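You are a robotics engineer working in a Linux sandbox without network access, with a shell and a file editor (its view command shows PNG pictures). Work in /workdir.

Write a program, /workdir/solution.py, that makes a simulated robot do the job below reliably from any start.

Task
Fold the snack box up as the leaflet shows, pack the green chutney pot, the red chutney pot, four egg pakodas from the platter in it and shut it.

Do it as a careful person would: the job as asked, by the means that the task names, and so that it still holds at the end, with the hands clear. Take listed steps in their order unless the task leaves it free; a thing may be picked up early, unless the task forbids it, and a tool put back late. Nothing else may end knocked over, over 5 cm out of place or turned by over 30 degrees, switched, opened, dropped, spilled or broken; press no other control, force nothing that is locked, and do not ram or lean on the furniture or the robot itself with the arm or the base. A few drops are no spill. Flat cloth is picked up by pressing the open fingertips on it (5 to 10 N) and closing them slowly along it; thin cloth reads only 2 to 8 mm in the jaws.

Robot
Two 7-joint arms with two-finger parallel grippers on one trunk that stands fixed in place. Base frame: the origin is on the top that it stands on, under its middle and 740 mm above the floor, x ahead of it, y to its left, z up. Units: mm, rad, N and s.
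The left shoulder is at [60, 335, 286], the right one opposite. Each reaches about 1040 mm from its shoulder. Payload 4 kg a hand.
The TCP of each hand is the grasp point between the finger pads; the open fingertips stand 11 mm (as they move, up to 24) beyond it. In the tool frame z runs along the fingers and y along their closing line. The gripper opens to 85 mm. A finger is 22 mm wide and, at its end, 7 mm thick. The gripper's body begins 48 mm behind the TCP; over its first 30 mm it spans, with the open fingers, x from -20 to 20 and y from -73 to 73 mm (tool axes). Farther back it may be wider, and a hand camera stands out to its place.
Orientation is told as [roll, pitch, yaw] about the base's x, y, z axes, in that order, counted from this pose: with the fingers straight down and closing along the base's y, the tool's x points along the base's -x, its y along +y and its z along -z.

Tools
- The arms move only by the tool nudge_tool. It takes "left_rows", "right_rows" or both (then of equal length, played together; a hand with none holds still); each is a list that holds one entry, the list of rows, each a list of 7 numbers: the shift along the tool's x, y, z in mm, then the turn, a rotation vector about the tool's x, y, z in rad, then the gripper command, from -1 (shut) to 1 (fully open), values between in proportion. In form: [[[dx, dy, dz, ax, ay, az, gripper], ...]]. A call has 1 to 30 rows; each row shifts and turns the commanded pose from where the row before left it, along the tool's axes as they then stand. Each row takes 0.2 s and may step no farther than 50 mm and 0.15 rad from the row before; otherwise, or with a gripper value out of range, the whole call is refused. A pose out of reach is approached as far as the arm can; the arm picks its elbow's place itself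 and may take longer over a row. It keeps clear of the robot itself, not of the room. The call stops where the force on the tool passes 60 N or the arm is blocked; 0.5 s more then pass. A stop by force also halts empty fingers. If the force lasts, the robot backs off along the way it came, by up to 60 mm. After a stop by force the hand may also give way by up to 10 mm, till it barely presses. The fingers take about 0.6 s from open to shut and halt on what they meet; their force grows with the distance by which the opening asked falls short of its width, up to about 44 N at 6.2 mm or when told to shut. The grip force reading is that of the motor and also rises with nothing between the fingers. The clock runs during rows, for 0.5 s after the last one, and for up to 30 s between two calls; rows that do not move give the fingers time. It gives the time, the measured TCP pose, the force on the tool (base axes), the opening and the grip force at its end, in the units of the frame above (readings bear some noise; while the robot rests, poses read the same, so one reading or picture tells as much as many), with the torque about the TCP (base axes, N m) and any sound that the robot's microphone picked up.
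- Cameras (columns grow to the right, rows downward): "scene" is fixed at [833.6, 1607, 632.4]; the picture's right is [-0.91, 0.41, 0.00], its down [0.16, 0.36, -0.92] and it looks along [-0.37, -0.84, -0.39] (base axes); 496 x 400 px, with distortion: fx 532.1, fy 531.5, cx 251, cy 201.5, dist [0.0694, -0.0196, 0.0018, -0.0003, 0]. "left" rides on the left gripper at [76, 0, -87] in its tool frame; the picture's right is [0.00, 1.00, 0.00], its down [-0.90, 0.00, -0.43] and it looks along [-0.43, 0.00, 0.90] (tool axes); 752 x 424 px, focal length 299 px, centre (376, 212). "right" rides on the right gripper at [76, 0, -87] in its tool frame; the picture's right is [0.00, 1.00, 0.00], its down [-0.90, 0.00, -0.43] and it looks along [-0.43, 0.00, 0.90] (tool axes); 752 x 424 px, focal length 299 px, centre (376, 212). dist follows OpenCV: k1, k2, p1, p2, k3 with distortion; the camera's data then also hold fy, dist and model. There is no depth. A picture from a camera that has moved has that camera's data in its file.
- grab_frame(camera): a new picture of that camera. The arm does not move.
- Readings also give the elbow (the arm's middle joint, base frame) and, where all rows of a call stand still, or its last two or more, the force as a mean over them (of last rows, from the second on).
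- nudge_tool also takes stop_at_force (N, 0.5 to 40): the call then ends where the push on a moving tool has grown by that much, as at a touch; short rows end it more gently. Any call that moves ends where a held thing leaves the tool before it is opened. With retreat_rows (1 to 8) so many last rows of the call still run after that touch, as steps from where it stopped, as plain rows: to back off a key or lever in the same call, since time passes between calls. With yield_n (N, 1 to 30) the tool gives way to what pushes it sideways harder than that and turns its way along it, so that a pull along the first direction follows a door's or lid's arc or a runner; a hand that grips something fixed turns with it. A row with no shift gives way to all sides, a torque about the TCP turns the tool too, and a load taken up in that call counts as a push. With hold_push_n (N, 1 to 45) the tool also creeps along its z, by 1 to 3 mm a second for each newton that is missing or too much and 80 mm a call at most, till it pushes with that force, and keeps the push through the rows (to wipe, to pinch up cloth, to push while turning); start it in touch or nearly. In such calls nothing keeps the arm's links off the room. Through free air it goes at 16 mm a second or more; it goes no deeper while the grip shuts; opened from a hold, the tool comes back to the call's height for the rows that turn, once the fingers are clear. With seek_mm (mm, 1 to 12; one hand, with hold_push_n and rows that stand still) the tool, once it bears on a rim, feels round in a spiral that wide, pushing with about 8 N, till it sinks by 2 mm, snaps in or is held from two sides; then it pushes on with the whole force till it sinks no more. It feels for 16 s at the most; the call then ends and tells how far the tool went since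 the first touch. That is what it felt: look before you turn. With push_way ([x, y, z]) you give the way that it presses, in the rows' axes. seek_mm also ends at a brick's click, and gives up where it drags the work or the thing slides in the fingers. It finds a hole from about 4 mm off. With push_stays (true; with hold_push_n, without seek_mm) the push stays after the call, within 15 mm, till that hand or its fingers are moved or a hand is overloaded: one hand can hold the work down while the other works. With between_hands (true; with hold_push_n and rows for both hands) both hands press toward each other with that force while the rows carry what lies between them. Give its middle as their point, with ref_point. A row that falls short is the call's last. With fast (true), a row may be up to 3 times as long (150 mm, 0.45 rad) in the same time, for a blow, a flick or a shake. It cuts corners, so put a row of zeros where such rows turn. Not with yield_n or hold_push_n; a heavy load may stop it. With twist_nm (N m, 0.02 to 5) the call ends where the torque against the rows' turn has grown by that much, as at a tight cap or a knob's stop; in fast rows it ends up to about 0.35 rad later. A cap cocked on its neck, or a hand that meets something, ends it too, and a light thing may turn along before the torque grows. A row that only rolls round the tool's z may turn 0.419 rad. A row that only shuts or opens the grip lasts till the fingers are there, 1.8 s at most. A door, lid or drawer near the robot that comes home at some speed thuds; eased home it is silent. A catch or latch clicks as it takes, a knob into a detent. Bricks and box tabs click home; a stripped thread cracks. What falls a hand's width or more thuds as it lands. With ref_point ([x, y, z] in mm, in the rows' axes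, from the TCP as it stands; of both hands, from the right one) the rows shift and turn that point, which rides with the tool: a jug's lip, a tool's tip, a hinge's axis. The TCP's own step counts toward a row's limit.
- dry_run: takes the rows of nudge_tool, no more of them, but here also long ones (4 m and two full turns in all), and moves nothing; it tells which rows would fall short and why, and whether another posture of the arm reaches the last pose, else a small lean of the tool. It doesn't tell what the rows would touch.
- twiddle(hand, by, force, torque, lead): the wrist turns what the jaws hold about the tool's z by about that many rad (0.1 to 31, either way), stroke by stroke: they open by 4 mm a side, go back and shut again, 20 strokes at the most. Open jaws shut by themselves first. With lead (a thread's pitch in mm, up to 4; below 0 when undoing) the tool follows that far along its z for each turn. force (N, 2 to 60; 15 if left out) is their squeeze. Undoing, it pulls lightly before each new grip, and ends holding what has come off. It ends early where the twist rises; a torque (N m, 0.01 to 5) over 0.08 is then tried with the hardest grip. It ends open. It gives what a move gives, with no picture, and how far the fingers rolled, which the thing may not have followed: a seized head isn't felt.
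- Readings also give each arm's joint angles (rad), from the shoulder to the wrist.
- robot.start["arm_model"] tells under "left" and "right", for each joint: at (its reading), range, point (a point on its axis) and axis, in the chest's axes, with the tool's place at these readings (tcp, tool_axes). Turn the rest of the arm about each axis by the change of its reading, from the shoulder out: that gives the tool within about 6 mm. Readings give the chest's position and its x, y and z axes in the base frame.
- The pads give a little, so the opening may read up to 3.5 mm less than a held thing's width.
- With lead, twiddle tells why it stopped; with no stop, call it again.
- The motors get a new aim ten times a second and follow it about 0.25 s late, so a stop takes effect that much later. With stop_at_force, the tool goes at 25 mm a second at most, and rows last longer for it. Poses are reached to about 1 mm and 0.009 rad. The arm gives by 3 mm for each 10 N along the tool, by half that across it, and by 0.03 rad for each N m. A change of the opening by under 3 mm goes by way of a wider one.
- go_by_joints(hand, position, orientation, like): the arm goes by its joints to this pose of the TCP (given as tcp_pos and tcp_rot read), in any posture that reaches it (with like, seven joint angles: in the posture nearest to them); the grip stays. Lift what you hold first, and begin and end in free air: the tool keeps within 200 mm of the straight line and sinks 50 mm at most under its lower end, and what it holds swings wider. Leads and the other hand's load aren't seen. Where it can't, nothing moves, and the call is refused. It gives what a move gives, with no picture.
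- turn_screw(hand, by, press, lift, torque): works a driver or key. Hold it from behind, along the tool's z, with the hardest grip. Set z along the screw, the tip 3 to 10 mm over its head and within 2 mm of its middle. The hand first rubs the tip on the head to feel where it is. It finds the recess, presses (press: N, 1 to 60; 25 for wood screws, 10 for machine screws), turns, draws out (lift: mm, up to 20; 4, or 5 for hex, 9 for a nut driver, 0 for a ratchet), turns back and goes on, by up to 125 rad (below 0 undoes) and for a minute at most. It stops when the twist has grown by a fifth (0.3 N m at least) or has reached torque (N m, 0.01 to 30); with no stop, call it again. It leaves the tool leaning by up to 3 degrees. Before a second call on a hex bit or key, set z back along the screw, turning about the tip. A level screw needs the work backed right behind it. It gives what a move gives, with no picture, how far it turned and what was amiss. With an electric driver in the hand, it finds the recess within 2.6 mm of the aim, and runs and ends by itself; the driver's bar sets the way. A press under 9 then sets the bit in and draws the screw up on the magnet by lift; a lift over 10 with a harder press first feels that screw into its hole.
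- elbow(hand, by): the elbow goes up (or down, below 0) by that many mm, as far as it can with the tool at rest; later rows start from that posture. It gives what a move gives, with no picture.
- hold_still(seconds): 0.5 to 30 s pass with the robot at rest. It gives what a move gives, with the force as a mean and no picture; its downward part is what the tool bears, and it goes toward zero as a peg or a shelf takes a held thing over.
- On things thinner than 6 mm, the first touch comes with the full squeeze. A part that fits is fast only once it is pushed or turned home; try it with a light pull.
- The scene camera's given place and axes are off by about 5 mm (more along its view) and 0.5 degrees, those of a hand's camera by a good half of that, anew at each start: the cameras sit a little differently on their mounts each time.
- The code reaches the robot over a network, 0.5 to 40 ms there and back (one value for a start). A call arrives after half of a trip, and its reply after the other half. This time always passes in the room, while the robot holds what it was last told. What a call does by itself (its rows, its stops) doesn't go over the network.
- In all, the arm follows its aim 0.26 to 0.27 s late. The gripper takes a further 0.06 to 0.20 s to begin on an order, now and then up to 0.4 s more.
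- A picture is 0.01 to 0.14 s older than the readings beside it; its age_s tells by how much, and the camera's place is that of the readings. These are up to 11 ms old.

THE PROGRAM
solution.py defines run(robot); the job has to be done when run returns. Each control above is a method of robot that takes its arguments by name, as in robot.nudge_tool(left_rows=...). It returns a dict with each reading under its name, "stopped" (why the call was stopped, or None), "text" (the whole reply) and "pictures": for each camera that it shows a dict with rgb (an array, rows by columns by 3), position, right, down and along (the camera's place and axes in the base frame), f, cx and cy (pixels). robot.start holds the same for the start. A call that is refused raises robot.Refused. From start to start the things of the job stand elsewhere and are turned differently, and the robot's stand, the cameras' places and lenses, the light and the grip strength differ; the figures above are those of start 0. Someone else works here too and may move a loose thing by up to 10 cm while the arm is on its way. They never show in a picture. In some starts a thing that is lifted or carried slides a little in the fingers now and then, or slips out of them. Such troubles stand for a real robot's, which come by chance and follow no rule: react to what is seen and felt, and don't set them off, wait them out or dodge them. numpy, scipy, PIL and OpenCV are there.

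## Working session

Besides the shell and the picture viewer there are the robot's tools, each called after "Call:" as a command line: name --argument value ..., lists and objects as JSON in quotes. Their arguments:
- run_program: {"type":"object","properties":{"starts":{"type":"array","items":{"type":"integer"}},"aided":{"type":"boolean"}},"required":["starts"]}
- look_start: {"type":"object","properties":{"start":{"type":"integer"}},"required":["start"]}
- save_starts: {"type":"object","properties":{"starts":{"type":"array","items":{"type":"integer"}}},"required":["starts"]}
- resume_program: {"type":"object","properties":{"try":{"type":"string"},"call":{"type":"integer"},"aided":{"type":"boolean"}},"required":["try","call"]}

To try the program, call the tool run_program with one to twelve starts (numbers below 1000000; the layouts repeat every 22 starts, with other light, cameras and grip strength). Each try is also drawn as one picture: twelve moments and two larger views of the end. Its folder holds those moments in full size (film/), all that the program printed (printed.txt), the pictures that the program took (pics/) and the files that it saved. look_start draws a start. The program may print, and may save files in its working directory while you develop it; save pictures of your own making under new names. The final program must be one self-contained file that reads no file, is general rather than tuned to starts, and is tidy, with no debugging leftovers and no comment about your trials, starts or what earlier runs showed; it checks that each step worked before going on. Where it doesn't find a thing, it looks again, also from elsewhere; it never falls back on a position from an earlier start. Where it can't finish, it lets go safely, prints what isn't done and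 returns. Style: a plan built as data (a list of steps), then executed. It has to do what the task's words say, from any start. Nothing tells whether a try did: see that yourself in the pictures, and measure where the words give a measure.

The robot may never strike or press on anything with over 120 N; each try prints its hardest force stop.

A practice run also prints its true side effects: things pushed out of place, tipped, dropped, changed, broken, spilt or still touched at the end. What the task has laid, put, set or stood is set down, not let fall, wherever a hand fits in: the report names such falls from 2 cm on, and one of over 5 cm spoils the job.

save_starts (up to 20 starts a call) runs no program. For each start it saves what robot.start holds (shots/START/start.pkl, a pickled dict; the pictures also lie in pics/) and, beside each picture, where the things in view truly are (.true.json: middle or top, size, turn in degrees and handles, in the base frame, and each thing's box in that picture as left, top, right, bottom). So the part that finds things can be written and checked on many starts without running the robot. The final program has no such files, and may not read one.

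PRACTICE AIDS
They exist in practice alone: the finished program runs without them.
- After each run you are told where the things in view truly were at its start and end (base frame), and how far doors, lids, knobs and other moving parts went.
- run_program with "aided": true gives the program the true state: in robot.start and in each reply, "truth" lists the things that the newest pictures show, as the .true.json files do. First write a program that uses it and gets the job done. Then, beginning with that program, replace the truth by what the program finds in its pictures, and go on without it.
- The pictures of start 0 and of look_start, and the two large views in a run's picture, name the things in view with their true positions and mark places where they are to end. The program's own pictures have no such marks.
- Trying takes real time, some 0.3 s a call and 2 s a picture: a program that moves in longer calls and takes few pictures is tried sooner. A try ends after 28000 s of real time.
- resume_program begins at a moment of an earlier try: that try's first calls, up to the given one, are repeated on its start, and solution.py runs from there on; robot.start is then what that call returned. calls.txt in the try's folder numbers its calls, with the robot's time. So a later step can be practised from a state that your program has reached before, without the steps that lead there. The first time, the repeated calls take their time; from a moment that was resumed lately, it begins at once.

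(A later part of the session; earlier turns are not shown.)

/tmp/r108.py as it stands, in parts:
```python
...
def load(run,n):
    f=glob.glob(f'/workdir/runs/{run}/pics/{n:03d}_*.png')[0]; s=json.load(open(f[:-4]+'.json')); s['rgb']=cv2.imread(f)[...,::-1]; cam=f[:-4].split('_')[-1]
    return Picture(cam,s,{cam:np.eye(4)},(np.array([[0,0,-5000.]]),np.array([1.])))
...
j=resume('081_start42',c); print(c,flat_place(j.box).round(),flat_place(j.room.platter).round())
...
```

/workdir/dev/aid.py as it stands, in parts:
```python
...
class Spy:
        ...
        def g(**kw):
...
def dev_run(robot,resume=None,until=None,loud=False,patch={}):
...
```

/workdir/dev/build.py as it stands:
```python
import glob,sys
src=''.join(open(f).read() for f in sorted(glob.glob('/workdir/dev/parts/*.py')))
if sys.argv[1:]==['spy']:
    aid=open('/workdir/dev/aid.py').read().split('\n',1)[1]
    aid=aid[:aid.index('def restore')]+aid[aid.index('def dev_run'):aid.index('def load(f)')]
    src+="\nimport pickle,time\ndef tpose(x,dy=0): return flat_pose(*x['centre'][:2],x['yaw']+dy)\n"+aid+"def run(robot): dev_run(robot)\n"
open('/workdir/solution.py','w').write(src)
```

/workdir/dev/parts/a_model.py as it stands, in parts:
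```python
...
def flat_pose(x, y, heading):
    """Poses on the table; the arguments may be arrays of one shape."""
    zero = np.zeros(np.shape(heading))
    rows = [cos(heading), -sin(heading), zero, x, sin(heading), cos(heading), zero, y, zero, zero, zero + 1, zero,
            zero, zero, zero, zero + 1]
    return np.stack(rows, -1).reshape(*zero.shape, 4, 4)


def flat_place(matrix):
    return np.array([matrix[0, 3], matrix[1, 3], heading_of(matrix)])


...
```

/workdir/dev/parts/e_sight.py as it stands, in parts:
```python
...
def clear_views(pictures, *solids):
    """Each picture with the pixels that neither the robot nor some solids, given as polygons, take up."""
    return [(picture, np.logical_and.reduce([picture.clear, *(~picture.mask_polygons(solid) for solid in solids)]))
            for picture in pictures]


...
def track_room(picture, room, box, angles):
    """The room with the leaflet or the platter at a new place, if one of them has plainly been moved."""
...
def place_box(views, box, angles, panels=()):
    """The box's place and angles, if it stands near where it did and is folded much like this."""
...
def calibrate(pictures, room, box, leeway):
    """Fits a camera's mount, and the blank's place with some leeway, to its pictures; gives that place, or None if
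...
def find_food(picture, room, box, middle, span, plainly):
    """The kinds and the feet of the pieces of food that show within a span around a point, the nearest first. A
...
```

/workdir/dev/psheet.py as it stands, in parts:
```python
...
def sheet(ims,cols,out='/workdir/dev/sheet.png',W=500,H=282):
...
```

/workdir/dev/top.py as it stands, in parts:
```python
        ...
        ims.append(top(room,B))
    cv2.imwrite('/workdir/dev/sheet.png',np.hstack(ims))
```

```bash
cd /workdir; sed -n 52,93p dev/aid.py | cut -c1-420; cat > /tmp/t5.py <<'E'
exec(open('/tmp/r108.py').read().split("for n,g in")[0])
exec(open('/workdir/dev/parts/e_sight.py').read())
for n in (622,629,633,638,645,650,658,663):
    p=load('083_start108',n); print(n,len(find_food(p,j.room,flat_pose(219,506,-91),np.array([219,506,0.]),160,True)),end='; ')
for s,xy in ((101,(347,497)),(102,(320,512)),(103,(318,441)),(104,(318,452)),(105,(302,298)),(106,(231,491)),(107,(395,440)),(109,(306,518)),(110,(286,412)),(111,(242,93))):
    f=sorted(x for x in glob.glob(f'/workdir/runs/083_start{s}/pics/*.png') if 'scene' not in x)[-1]; p=load(f'083_start{s}',int(f.split('/')[-1][:3]))
    print(s,len(find_food(p,j.room,flat_pose(*xy,0),np.array([*xy,0.]),160,True)),end='; ')
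print(); print(sorted(x.split('/')[-1] for x in glob.glob('/workdir/runs/083_start108/pics/0[0-4]*.png')))
E
OMP_NUM_THREADS=1 python /tmp/t5.py 2>&1 | tail -5 | cut -c1-600
```

```text
def true_food(seen): return [(KIND[x['name']],np.array([*x['centre'][:2],x['foot_top_z'][0]],float)) for x in seen if x['name'] in KIND]
def keep(j):
    a=j.arms; e=j.eyes
    pickle.dump(dict(box=j.box,angles=j.angles,packed=j.packed,room=(j.room.leaflet,j.room.platter,j.room.table),todo=[[t.title for t in g] for g in j.todo],opening=a.opening,swivel=dict(ELBOW_SWIVEL),truth=j.robot.truth,
        eyes={k:v for k,v in vars(e).items() if k in('mounts','kinds')}),open(f'state_{j.robot.n}.pkl','wb'))
def restore(j,run,call):
    st=pickle.load(open(f'/workdir/runs/{run}/state_{call}.pkl','rb')); by={t.title:t for g in PLAN for t in g}
    j.box,j.angles,j.packed,j.room=st['box'],st['angles'],st['packed'],Room(*st['room']); j.todo=[[by[t] for t in g] for g in st['todo']]
    j.arms.opening=st['opening']; j.robot.truth=st['truth']; j.robot.n+=call; vars(j.eyes).update(st['eyes'])
    j.get_ready=lambda:None; j.arms.mind_elbow('left'); j.arms.mind_elbow('right')
def dev_run(robot,resume=None,until=None,loud=False,patch={}):
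    global Job
    spy=Spy(robot); spy.loud=loud
    if resume: spy.start=dict(spy.hold_still(seconds=0.5),pictures={c:robot.grab_frame(camera=c)['pictures'][c] for c in('scene',*HANDS)}); spy.n+=3
    Base=Job
    class DevJob(Base):
        def __init__(j,r):
            Base.__init__(j,r); j.robot=r; spy.job=j; j.told={}; j.line=[]
            if resume: restore(j,*resume)
        def report(j,what):
            a=true_angles(spy.truth.values()); new={k:v for k,v in j.angles.items() if abs(v-j.told.get(k,0))>5}; ch=' '.join(f'{short(k)}{v:.0f}'+(f'/{a[k]:.0f}' if abs(v-a.get(k,v))>4 else '') for k,v in new.items())
            j.told.update(new); b=true_box(spy.seen,spy.truth)
            o=f"@{spy.n} {what}: {ch}"+(f" e{displacement(b,j.box):.0f}" if b is not None and displacement(b,j.box)>3 else ''); log(o+f' t{spy.clock:.0f} [{time.time()-T0:.0f}s]'); j.line.append(o); keep(j)
        def tick_off(j,step):
            Base.tick_off(j,step); j.report(short(getattr(step,'panel','pack')))
            if until and step.title.startswith(until): raise Trouble('dev stop')
        def get_ready(j):
            Base.get_ready(j); T=spy.truth; j.report('cal '+' '.join(f"{np.linalg.norm(getattr(j.room,a)[:2,3]-T[n]['centre'][:2]):.0f}" for a,n in(('leaflet','snack box leaflet'),('platter','platter')) if n in T))
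        def move_box(j): Base.move_box(j); j.report('move '+','.join(str(round(x)) for x in flat_place(j.box)))
        def work(j):
            try: Base.work(j)
            except Trouble: raise
            except Exception: print(traceback.format_exc()); raise
        def recover(j,step):
            r=Base.recover(j,step); j.report('recover'); return r
    for k,v in patch.items(): setattr(DevJob,k,v)
    Job=DevJob
    try: final_run(spy)
    finally: print(' | '.join(spy.job.line),f'[t{spy.clock:.0f}, {time.time()-T0:.0f}s]')
final_run=run
def load(f):
    d=pickle.load(open(f,'rb')); d['shot']['rgb']=cv2.imdecode(d['shot']['rgb'],1); return d
468 [254. 633.  98.] [ 488.  592. -142.]
622 6; 629 6; 633 6; 638 4; 645 6; 650 6; 658 6; 663 6; 101 0; 102 0; 103 0; 104 0; 105 0; 106 0; 107 0; 109 0; 110 0; 111 0; 
['000_left.png', '000_right.png', '000_scene.png', '007_left.png', '018_left.png', '020_left.png', '024_right.png', '031_right.png', '036_right.png', '037_scene.png', '041_left.png', '042_right.png', '043_scene.png']
```

```bash
cd /workdir; cat > /tmp/mk.py <<'E'
exec(open('/tmp/r108.py').read().split("for n,g in")[0])
exec(open('/workdir/dev/parts/e_sight.py').read())
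st=pickle.load(open('/workdir/runs/081_start42/state_486.pkl','rb')); print(st['todo'][0],{k:round(v) for k,v in st['angles'].items()})
mounts={c:np.eye(4) for c in ('scene','left','right')}
def ld(n):
    p=load('083_start108',n); p.mounts=mounts; return p
box=flat_pose(217.5,438.5,42); room=j.room
for ns in ((7,18,20),(24,31,36)):
    r=calibrate([ld(n) for n in ns],room,box,10); print(r is not None and flat_place(r).round(1)); box=box if r is None else r
print(calibrate([ld(0 if 0 else 37)],room,box,0.01) is not None)
ang=st['angles']; b=flat_pose(219,506,-91)
for ns in ((468,469),(595,597)):
    b,a=place_box(clear_views([ld(n) for n in ns]),b,ang,['back wall','lid'] if ns[0]==468 else []); print(flat_place(b).round(1),{k:round(v) for k,v in a.items() if v!=ang[k]})
room=track_room(ld(597),room,b,ang); print(flat_place(room.platter).round())
st.update(box=b,packed=list(range(6)),todo=[['shut the lid with its flaps inside']],opening={'left':50.,'right':0.},room=(room.leaflet,room.platter,room.table),eyes={'mounts':mounts},truth={})
pickle.dump(st,open('/workdir/runs/083_start108/state_560.pkl','wb'))
E
OMP_NUM_THREADS=1 python /tmp/mk.py 2>&1 | tail -8 | cut -c1-500; cp solution.py dev/old/solution_083.py; cat > solution.py <<'E'
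exec(open('/workdir/dev/aid.py').read())
def run(robot):
    dev_run(robot, resume=('083_start108', 560))
E
head -12 dev/aid.py | cut -c1-200
```

```text
[219.5 438.6  42.5]
[217.9 438.7  42.2]
False
Traceback (most recent call last):
  File "/tmp/mk.py", line 13, in <module>
    b,a=place_box(clear_views([ld(n) for n in ns]),b,ang,['back wall','lid'] if ns[0]==468 else []); print(flat_place(b).round(1),{k:round(v) for k,v in a.items() if v!=ang[k]})
                                                                                                                                                                         ~~~^^^
KeyError: 'back wall'
exec(open('/workdir/dev/lib.py').read())
T0=time.time(); import traceback
def pname(n): return n[10:].replace('side','wall').replace('lid wing','wing').replace('lid front flap','lid flap')
class Spy:
    """logs calls"""
    def __init__(s,robot):
        s.r=robot; s.start=robot.start; s.Refused=robot.Refused; s.job=None; s.n=0; s.truth={}; s.seen=[]; s.tag=''; s.loud=False; s.clock=0
    def absorb(s,r):
        t=r.get('truth') or []; s.seen=t['things'] if isinstance(t,dict) else t
        for x in s.seen: s.truth[x['name']]=x
    def __getattr__(s,k):
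        f=getattr(s.r,k)
```

```bash
cd /workdir; sed -i "s/^ang=st\['angles'\];/ang={**st['angles'],'back wall':30.,'lid':-3.}; st['angles']=ang;/" /tmp/mk.py; OMP_NUM_THREADS=1 python /tmp/mk.py 2>&1 | tail -8 | cut -c1-500; grep -n "parts" dev/lib.py | head -3 | cut -c1-200
```

```text
468 [254. 633.  98.] [ 488.  592. -142.]
['raise the back wall'] {'left wall': 88, 'left front ear': 90, 'left back ear': 80, 'right front ear': 90, 'right back ear': 79, 'right wall': 90, 'inner wall': 95, 'front wall': 90, 'wall top': 85, 'lid flap': 49, 'left wing': 91, 'right wing': 93}
[219.5 438.6  42.5]
[217.9 438.7  42.2]
False
[227.9 493.1 -90.4] {'back wall': 37, 'lid': -3}
[220.7 489.4 -90.9] {}
[ 526.  564. -131.]
2:_src=''.join(open(f).read() for f in sorted(glob.glob('/workdir/dev/parts/*.py')))
```

Call:
resume_program --try "083_start108" --call 560 --aided true

```text
start 108: the program ran to its end; ended at 2051 s after 463 calls; force stops 0; side effects: wj order board was pushed out of place; picture: runs/084_start108/film.png
truly, at the start (base frame, mm): snack box middle [219.0, 440.0, 2.0], turned 132.0 degrees; green chutney pot middle [567.0, 558.0, 26.0], turned -141.0 degrees; snack box inside top [217.0, 438.0, 3.0], turned 132.0 degrees; red chutney pot middle [507.0, 509.0, 26.0], turned -141.0 degrees; egg pakoda middle [454.0, 574.0, 25.0], turned -111.0 degrees; egg pakoda middle [466.0, 682.0, 25.0], turned 39.0 degrees; egg pakoda middle [405.0, 633.0, 25.0], turned 109.0 degrees; egg pakoda middle [514.0, 623.0, 25.0], turned 179.0 degrees; snack box right front ear middle [229.0, 602.0, 2.0], turned to -0.0 degrees (shut 90.0, open 0.0); snack box inner wall middle [350.0, 559.0, 2.0], turned to -0.0 degrees (shut 90.0, open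 0.0); snack box right side middle [142.0, 523.0, 2.0], turned to 0.0 degrees (shut 90.0, open 0.0); snack box wall top middle [328.0, 540.0, 2.0], turned to -0.0 degrees (shut 90.0, open 0.0); snack box front wall middle [306.0, 519.0, 2.0], turned to -0.0 degrees (shut 90.0, open 0.0); platter middle [487.0, 594.0, 6.0], turned -141.0 degrees; snack box leaflet middle [364.0, 145.0, 133.0], turned -140.0 degrees; snack box right back ear middle [56.0, 444.0, 2.0], turned to 0.0 degrees (shut 90.0, open 0.0)
truly, at the end (base frame, mm): snack box middle [243.0, 454.0, 2.0], turned 13.0 degrees; snack box leaflet middle [364.0, 144.0, 133.0], turned -140.0 degrees; snack box lid middle [242.0, 459.0, 52.0], turned to 91.1 degrees (shut 90.0, open 0.0); snack box wall top middle [263.0, 368.0, 55.0], turned to 77.1 degrees (shut 90.0, open 0.0); snack box right lid wing middle [323.0, 475.0, 31.0], turned to 88.0 degrees (shut 90.0, open 0.0); snack box right side middle [327.0, 474.0, 28.0], turned to 89.4 degrees (shut 90.0, open 0.0); snack box right back ear middle [279.0, 553.0, 28.0], turned to 90.0 degrees (shut 90.0, open 0.0); snack box front wall middle [264.0, 365.0, 28.0], turned to 89.6 degrees (shut 90.0, open 0.0); snack box inner wall middle [262.0, 372.0, 30.0], turned to 101.9 degrees (shut 90.0, open 0.0); snack box right front ear middle [319.0, 381.0, 28.0], turned to 89.6 degrees (shut 90.0, open 0.0); snack box back wall middle [222.0, 543.0, 28.0], turned to 90.4 degrees (shut 90.0, open 0.0); snack box left side middle [158.0, 435.0, 28.0], turned to 89.4 degrees (shut 90.0, open 0.0); platter middle [529.0, 564.0, 6.0], turned -132.0 degrees
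truly, parts that move: snack box right front ear turns from 90 (shut) to 0 (open) degrees: -0 at the start, -72.3 to 141.8 on the way, 89.6 at the end; snack box inner wall turns from 90 (shut) to 0 (open) degrees: -0 at the start, -0 to 150.6 on the way, 101.9 at the end; snack box right side turns from 90 (shut) to 0 (open) degrees: 0 at the start, 0 to 159 on the way, 89.4 at the end; snack box wall top turns from 90 (shut) to 0 (open) degrees: -0 at the start, -0 to 85.4 on the way, 77.1 at the end; snack box front wall turns from 90 (shut) to 0 (open) degrees: -0 at the start, -0 to 93.2 on the way, 89.6 at the end; snack box right back ear turns from 90 (shut) to 0 (open) degrees: 0 at the start, -72.2 to 142.4 on the way, 90 at the end; snack box left lid wing turns from 90 (shut) to 0 (open) degrees: 0 at the start, 0 to 157 on the way, 88 at the end; snack box left back ear turns from 90 (shut) to 0 (open) degrees: 0 at the start, -76 to 142.5 on the way, 90 at the end
shut the lid with its flaps inside: the box is not to be seen
shut the lid with its flaps inside: the box is not to be seen
shut the lid with its flaps inside: the box is not to be seen
shut the lid with its flaps inside: the box is not to be seen
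shut the lid with its flaps inside: the lid stands at 11 degrees
shut the lid with its flaps inside: the box is not to be seen
shut the lid with its flaps inside: the box is not to be seen
shut the lid with its flaps inside: the box is not to be seen
shut the lid with its flaps inside: the box is not to be seen
shut the lid with its flaps inside: the box is not to be seen
The box is folded, packed and shut.
@706 recover: lw90 lfe90 lbe84 rfe90 rbe86 rw86 iw95/100 fw90 wt85/79 lf76/105 lwg88/75 rwg85 bw20/35 l47/20 e3 | @720 move 238,465,-97:  | @768 recover: lf93 lwg78 bw49/62 l13/19 | @783 move 231,470,-90:  | @969 recover: lf100/96 lwg84 | @991 move 237,484,-76:  | @1023 l: lbe90 lf90/96 lwg90/82 bw90 l91 [t2051, 3683s]
```

```bash
cd /workdir; cp dev/old/solution_083.py solution.py; cmp solution.py runs/083_start111/solution.py && echo "solution.py = the file of the unaided batch"; diff -r dev/old/parts_083 dev/parts | grep -c '^[<>]'; python - <<'E'
import cv2,glob,numpy as np
ims=[]
for s in range(100,112):
    im=cv2.imread(f'/workdir/runs/083_start{s}/film.png'); h=im.shape[0]; c=cv2.resize(im[int(h*.6):,60:580],(390,300),interpolation=cv2.INTER_AREA); cv2.putText(c,str(s),(14,24),0,0.8,(0,255,255),2); ims.append(c)
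cv2.imwrite('/workdir/dev/sheet2.png',np.vstack([np.hstack(ims[i:i+4]) for i in range(0,12,4)]))
ims=[]
for s in range(100,112):
    f=sorted(x for x in glob.glob(f'/workdir/runs/083_start{s}/pics/*.png') if 'scene' not in x)[-1]; c=cv2.resize(cv2.imread(f),(390,220),interpolation=cv2.INTER_AREA); cv2.putText(c,str(s),(6,22),0,0.7,(0,255,255),2); ims.append(c)
cv2.imwrite('/workdir/dev/sheet.png',np.vstack([np.hstack(ims[i:i+4]) for i in range(0,12,4)]))
E
```

```text
solution.py = the file of the unaided batch
25
```

View /workdir/dev/sheet.png

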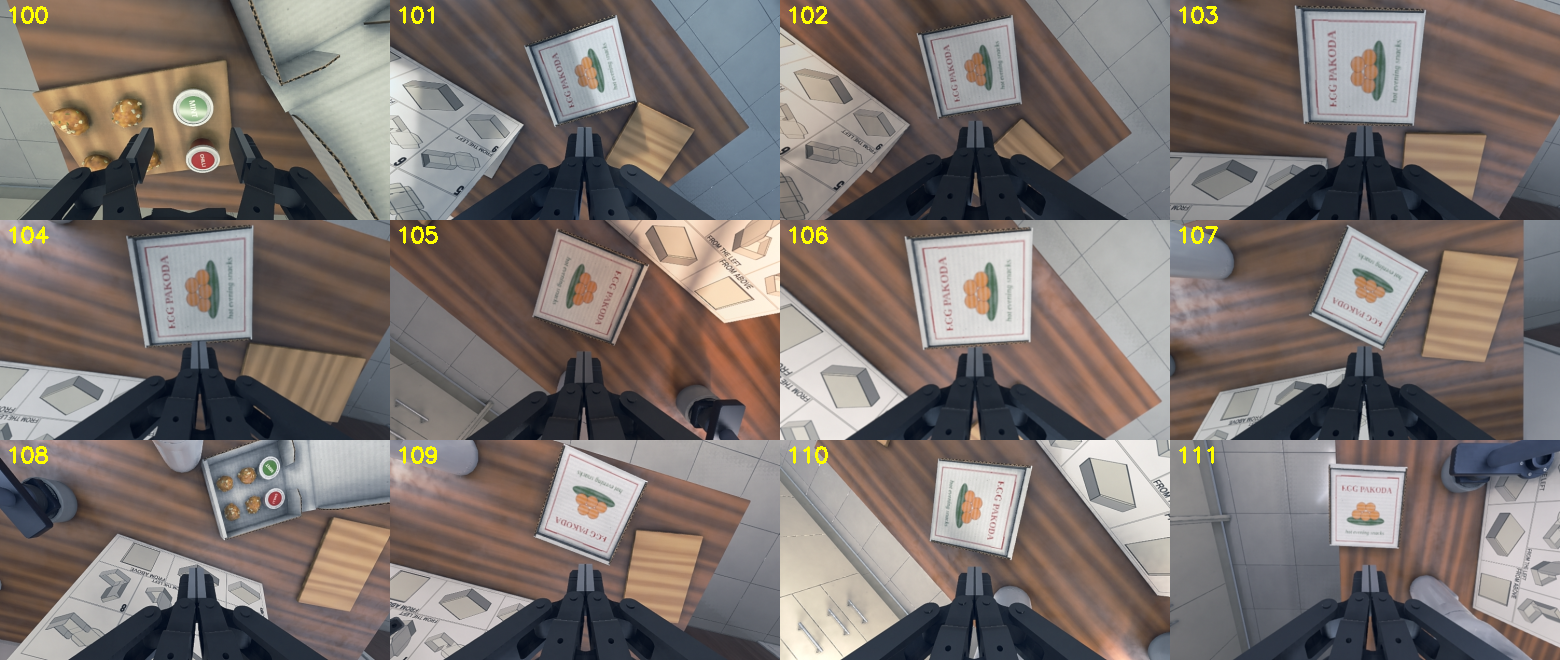

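```bash
cd /workdir; python dev/build.py; diff dev/old/solution_083.py solution.py; awk 'length>120' solution.py | wc -l; grep -c "open(\|pickle\|truth" solution.py; python -c "
s=open('solution.py').read(); g={'__name__':'x'}; exec(compile(s,'s','exec'),g); print('loads', callable(g['run']))"; cp solution.py dev/old/solution_085.py; pgrep -f "fake.py|fres.py"
```

```text
1197,1198c1197,1198
<             return min(self.card_gap(places).min(), self.hand_room(hand, grip, places).min(),
<                        self.footing(places).min() + 12, 12)
---
>             margins = self.card_gap(places), self.hand_room(hand, grip, places), self.footing(places) + 12
>             return np.minimum(np.min(margins, 1), 12)
1203c1203
<                        if spare(line(corners[at], corners[to])) > spare(corners[at:to + 1]) - 3), at + 1)
---
>                        if (spare(line(corners[at], corners[to])) > spare(corners[at:to + 1]) - 3).all()), at + 1)
1977a1978,1981
> def is_covered(angles):
>     return angles.get('lid', 0) > 80
> 
> 
2097a2102,2104
>             gaping = self.shows_contents(pictures[-1])
>             if gaping:
>                 guesses, felt = [guess for guess in guesses if not is_covered(guess)], 0
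2100c2107
<                 if found and displacement(found[0], self.box) < 40:
---
>                 if found and displacement(found[0], self.box) < 40 and not (gaping and is_covered(found[1])):
2106a2114,2118
>     def shows_contents(self, picture):
>         """Whether the box is full and a picture shows some of the food in it."""
>         return (len(self.packed) == len(SLOTS)
>                 and len(find_food(picture, self.room, self.box, self.box[:3, 3], 160, True)) > 1)
> 
2405,2406c2417,2419
<                 raise Trouble('the food is not where it was')
<             if rise == CARRY_HEIGHT or kind != 'pakoda':        # a pakoda's middle is hard to tell from close by
---
>                 if self.failures < 2:       # else glare or shade may hide it from close by, and the touch has to tell
>                     raise Trouble('the food is not where it was')
>             elif rise == CARRY_HEIGHT or kind != 'pakoda':      # a pakoda's middle is hard to tell from close by
0
0
loads True
```

Call:
run_program --starts '[112,113]' --aided false

```text
start 112: the program ran to its end; ended at 1088 s after 644 calls; force stops 0; side effects: none; picture: runs/085_start112/film.png
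truly, at the start (base frame, mm): snack box middle [239.0, 388.0, 2.0], turned 148.0 degrees; green chutney pot middle [627.0, 566.0, 26.0], turned -151.0 degrees; snack box inside top [238.0, 387.0, 3.0], turned 148.0 degrees; red chutney pot middle [558.0, 528.0, 26.0], turned -151.0 degrees; egg pakoda middle [549.0, 705.0, 25.0], turned 29.0 degrees; egg pakoda middle [481.0, 667.0, 25.0], turned 99.0 degrees; egg pakoda middle [518.0, 601.0, 25.0], turned -121.0 degrees; egg pakoda middle [586.0, 639.0, 25.0], turned 169.0 degrees; platter middle [555.0, 615.0, 6.0], turned -151.0 degrees; snack box inner wall middle [333.0, 539.0, 2.0], turned to -0.0 degrees (shut 90.0, open 0.0); snack box wall top middle [317.0, 514.0, 2.0], turned to -0.0 degrees (shut 90.0, open 0.0); snack box front wall middle [301.0, 489.0, 2.0], turned to -0.0 degrees (shut 90.0, open 0.0); snack box left front ear middle [397.0, 428.0, 2.0], turned to -0.0 degrees (shut 90.0, open 0.0); snack box right front ear middle [205.0, 548.0, 2.0], turned to -0.0 degrees (shut 90.0, open 0.0); snack box left side middle [335.0, 328.0, 2.0], turned to 0.0 degrees (shut 90.0, open 0.0); snack box right side middle [143.0, 448.0, 2.0], turned to 0.0 degrees (shut 90.0, open 0.0)
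truly, at the end (base frame, mm): snack box middle [356.0, 532.0, 2.0], turned 18.0 degrees; snack box inside top [355.0, 533.0, 3.0], turned 18.0 degrees; snack box leaflet middle [450.0, 170.0, 133.0], turned -122.0 degrees; snack box lid middle [354.0, 537.0, 51.0], turned to 92.3 degrees (shut 90.0, open 0.0); snack box wall top middle [383.0, 448.0, 55.0], turned to 81.6 degrees (shut 90.0, open 0.0); snack box right lid wing middle [433.0, 559.0, 30.0], turned to 89.7 degrees (shut 90.0, open 0.0); snack box right side middle [438.0, 558.0, 28.0], turned to 89.5 degrees (shut 90.0, open 0.0); snack box inner wall middle [382.0, 451.0, 29.0], turned to 97.5 degrees (shut 90.0, open 0.0); snack box lid flap middle [381.0, 455.0, 26.0], turned to 87.9 degrees (shut 90.0, open 0.0); snack box front wall middle [384.0, 444.0, 28.0], turned to 89.5 degrees (shut 90.0, open 0.0); snack box back wall middle [328.0, 619.0, 28.0], turned to 89.9 degrees (shut 90.0, open 0.0); snack box left lid wing middle [276.0, 509.0, 30.0], turned to 88.0 degrees (shut 90.0, open 0.0); snack box left side middle [273.0, 505.0, 28.0], turned to 89.5 degrees (shut 90.0, open 0.0); platter middle [555.0, 615.0, 6.0], turned -151.0 degrees
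truly, parts that move: snack box inner wall turns from 90 (shut) to 0 (open) degrees: -0 at the start, -0 to 147.1 on the way, 97.5 at the end; snack box wall top turns from 90 (shut) to 0 (open) degrees: -0 at the start, -0.1 to 84.6 on the way, 81.6 at the end; snack box front wall turns from 90 (shut) to 0 (open) degrees: -0 at the start, -0.1 to 92.4 on the way, 89.5 at the end; snack box left front ear turns from 90 (shut) to 0 (open) degrees: -0 at the start, -70.9 to 141.8 on the way, 89.7 at the end; snack box right front ear turns from 90 (shut) to 0 (open) degrees: -0 at the start, -75.4 to 141.5 on the way, 89.6 at the end; snack box left side turns from 90 (shut) to 0 (open) degrees: 0 at the start, 0 to 158.6 on the way, 89.5 at the end; snack box right side turns from 90 (shut) to 0 (open) degrees: 0 at the start, 0 to 160 on the way, 89.5 at the end; snack box left lid wing turns from 90 (shut) to 0 (open) degrees: 0 at the start, 0 to 144.8 on the way, 88 at the end
The box is folded, packed and shut.

start 113: the program ran to its end; ended at 877 s after 535 calls; force stops 0; side effects: none; picture: runs/085_start113/film.png
truly, at the start (base frame, mm): snack box middle [247.0, 432.0, 2.0], turned 161.0 degrees; green chutney pot middle [433.0, 700.0, 26.0], turned 19.0 degrees; snack box inside top [247.0, 430.0, 3.0], turned 161.0 degrees; red chutney pot middle [506.0, 726.0, 26.0], turned 19.0 degrees; egg pakoda middle [534.0, 647.0, 25.0], turned 49.0 degrees; egg pakoda middle [461.0, 621.0, 25.0], turned -21.0 degrees; egg pakoda middle [560.0, 576.0, 25.0], turned -91.0 degrees; egg pakoda middle [486.0, 550.0, 25.0], turned -161.0 degrees; snack box left front ear middle [393.0, 506.0, 2.0], turned to -0.0 degrees (shut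 90.0, open 0.0); platter middle [496.0, 640.0, 6.0], turned 19.0 degrees; snack box inner wall middle [306.0, 600.0, 2.0], turned to 0.0 degrees (shut 90.0, open 0.0); snack box wall top middle [296.0, 572.0, 2.0], turned to -0.0 degrees (shut 90.0, open 0.0); snack box front wall middle [286.0, 544.0, 2.0], turned to -0.0 degrees (shut 90.0, open 0.0); snack box left side middle [354.0, 395.0, 2.0], turned to 0.0 degrees (shut 90.0, open 0.0); snack box leaflet middle [353.0, 54.0, 133.0], turned -139.0 degrees; snack box right front ear middle [179.0, 580.0, 2.0], turned to -0.0 degrees (shut 90.0, open 0.0)
truly, at the end (base frame, mm): snack box middle [316.0, 475.0, 2.0], turned 58.0 degrees; snack box leaflet middle [352.0, 50.0, 133.0], turned -140.0 degrees; snack box lid middle [311.0, 478.0, 53.0], turned to 91.6 degrees (shut 90.0, open 0.0); snack box right lid wing middle [357.0, 546.0, 32.0], turned to 89.9 degrees (shut 90.0, open 0.0); snack box right side middle [362.0, 549.0, 28.0], turned to 89.3 degrees (shut 90.0, open 0.0); snack box wall top middle [391.0, 428.0, 55.0], turned to 83.2 degrees (shut 90.0, open 0.0); snack box back wall middle [238.0, 524.0, 28.0], turned to 89.3 degrees (shut 90.0, open 0.0); snack box lid flap middle [384.0, 432.0, 30.0], turned to 88.4 degrees (shut 90.0, open 0.0); snack box inner wall middle [388.0, 430.0, 29.0], turned to 96.1 degrees (shut 90.0, open 0.0); snack box front wall middle [394.0, 426.0, 28.0], turned to 89.5 degrees (shut 90.0, open 0.0); snack box left lid wing middle [270.0, 407.0, 32.0], turned to 89.7 degrees (shut 90.0, open 0.0); snack box left side middle [270.0, 402.0, 28.0], turned to 89.3 degrees (shut 90.0, open 0.0); platter middle [496.0, 640.0, 6.0], turned 20.0 degrees
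truly, parts that move: snack box left front ear turns from 90 (shut) to 0 (open) degrees: -0 at the start, -76.6 to 142.2 on the way, 89.6 at the end; snack box inner wall turns from 90 (shut) to 0 (open) degrees: 0 at the start, -0.2 to 153.2 on the way, 96.1 at the end; snack box wall top turns from 90 (shut) to 0 (open) degrees: -0 at the start, -0.6 to 85.8 on the way, 83.2 at the end; snack box front wall turns from 90 (shut) to 0 (open) degrees: -0 at the start, -0 to 93.8 on the way, 89.5 at the end; snack box left side turns from 90 (shut) to 0 (open) degrees: 0 at the start, 0 to 160.6 on the way, 89.3 at the end; snack box right front ear turns from 90 (shut) to 0 (open) degrees: -0 at the start, -68.2 to 141.3 on the way, 89.6 at the end; snack box left lid wing turns from 90 (shut) to 0 (open) degrees: 0 at the start, 0 to 151.6 on the way, 89.7 at the end; snack box lid turns from 90 (shut) to 0 (open) degrees: 0 at the start, -1 to 91.6 on the way, 91.6 at the end
pack the red chutney pot: the food is not where it was
The box is folded, packed and shut.
```

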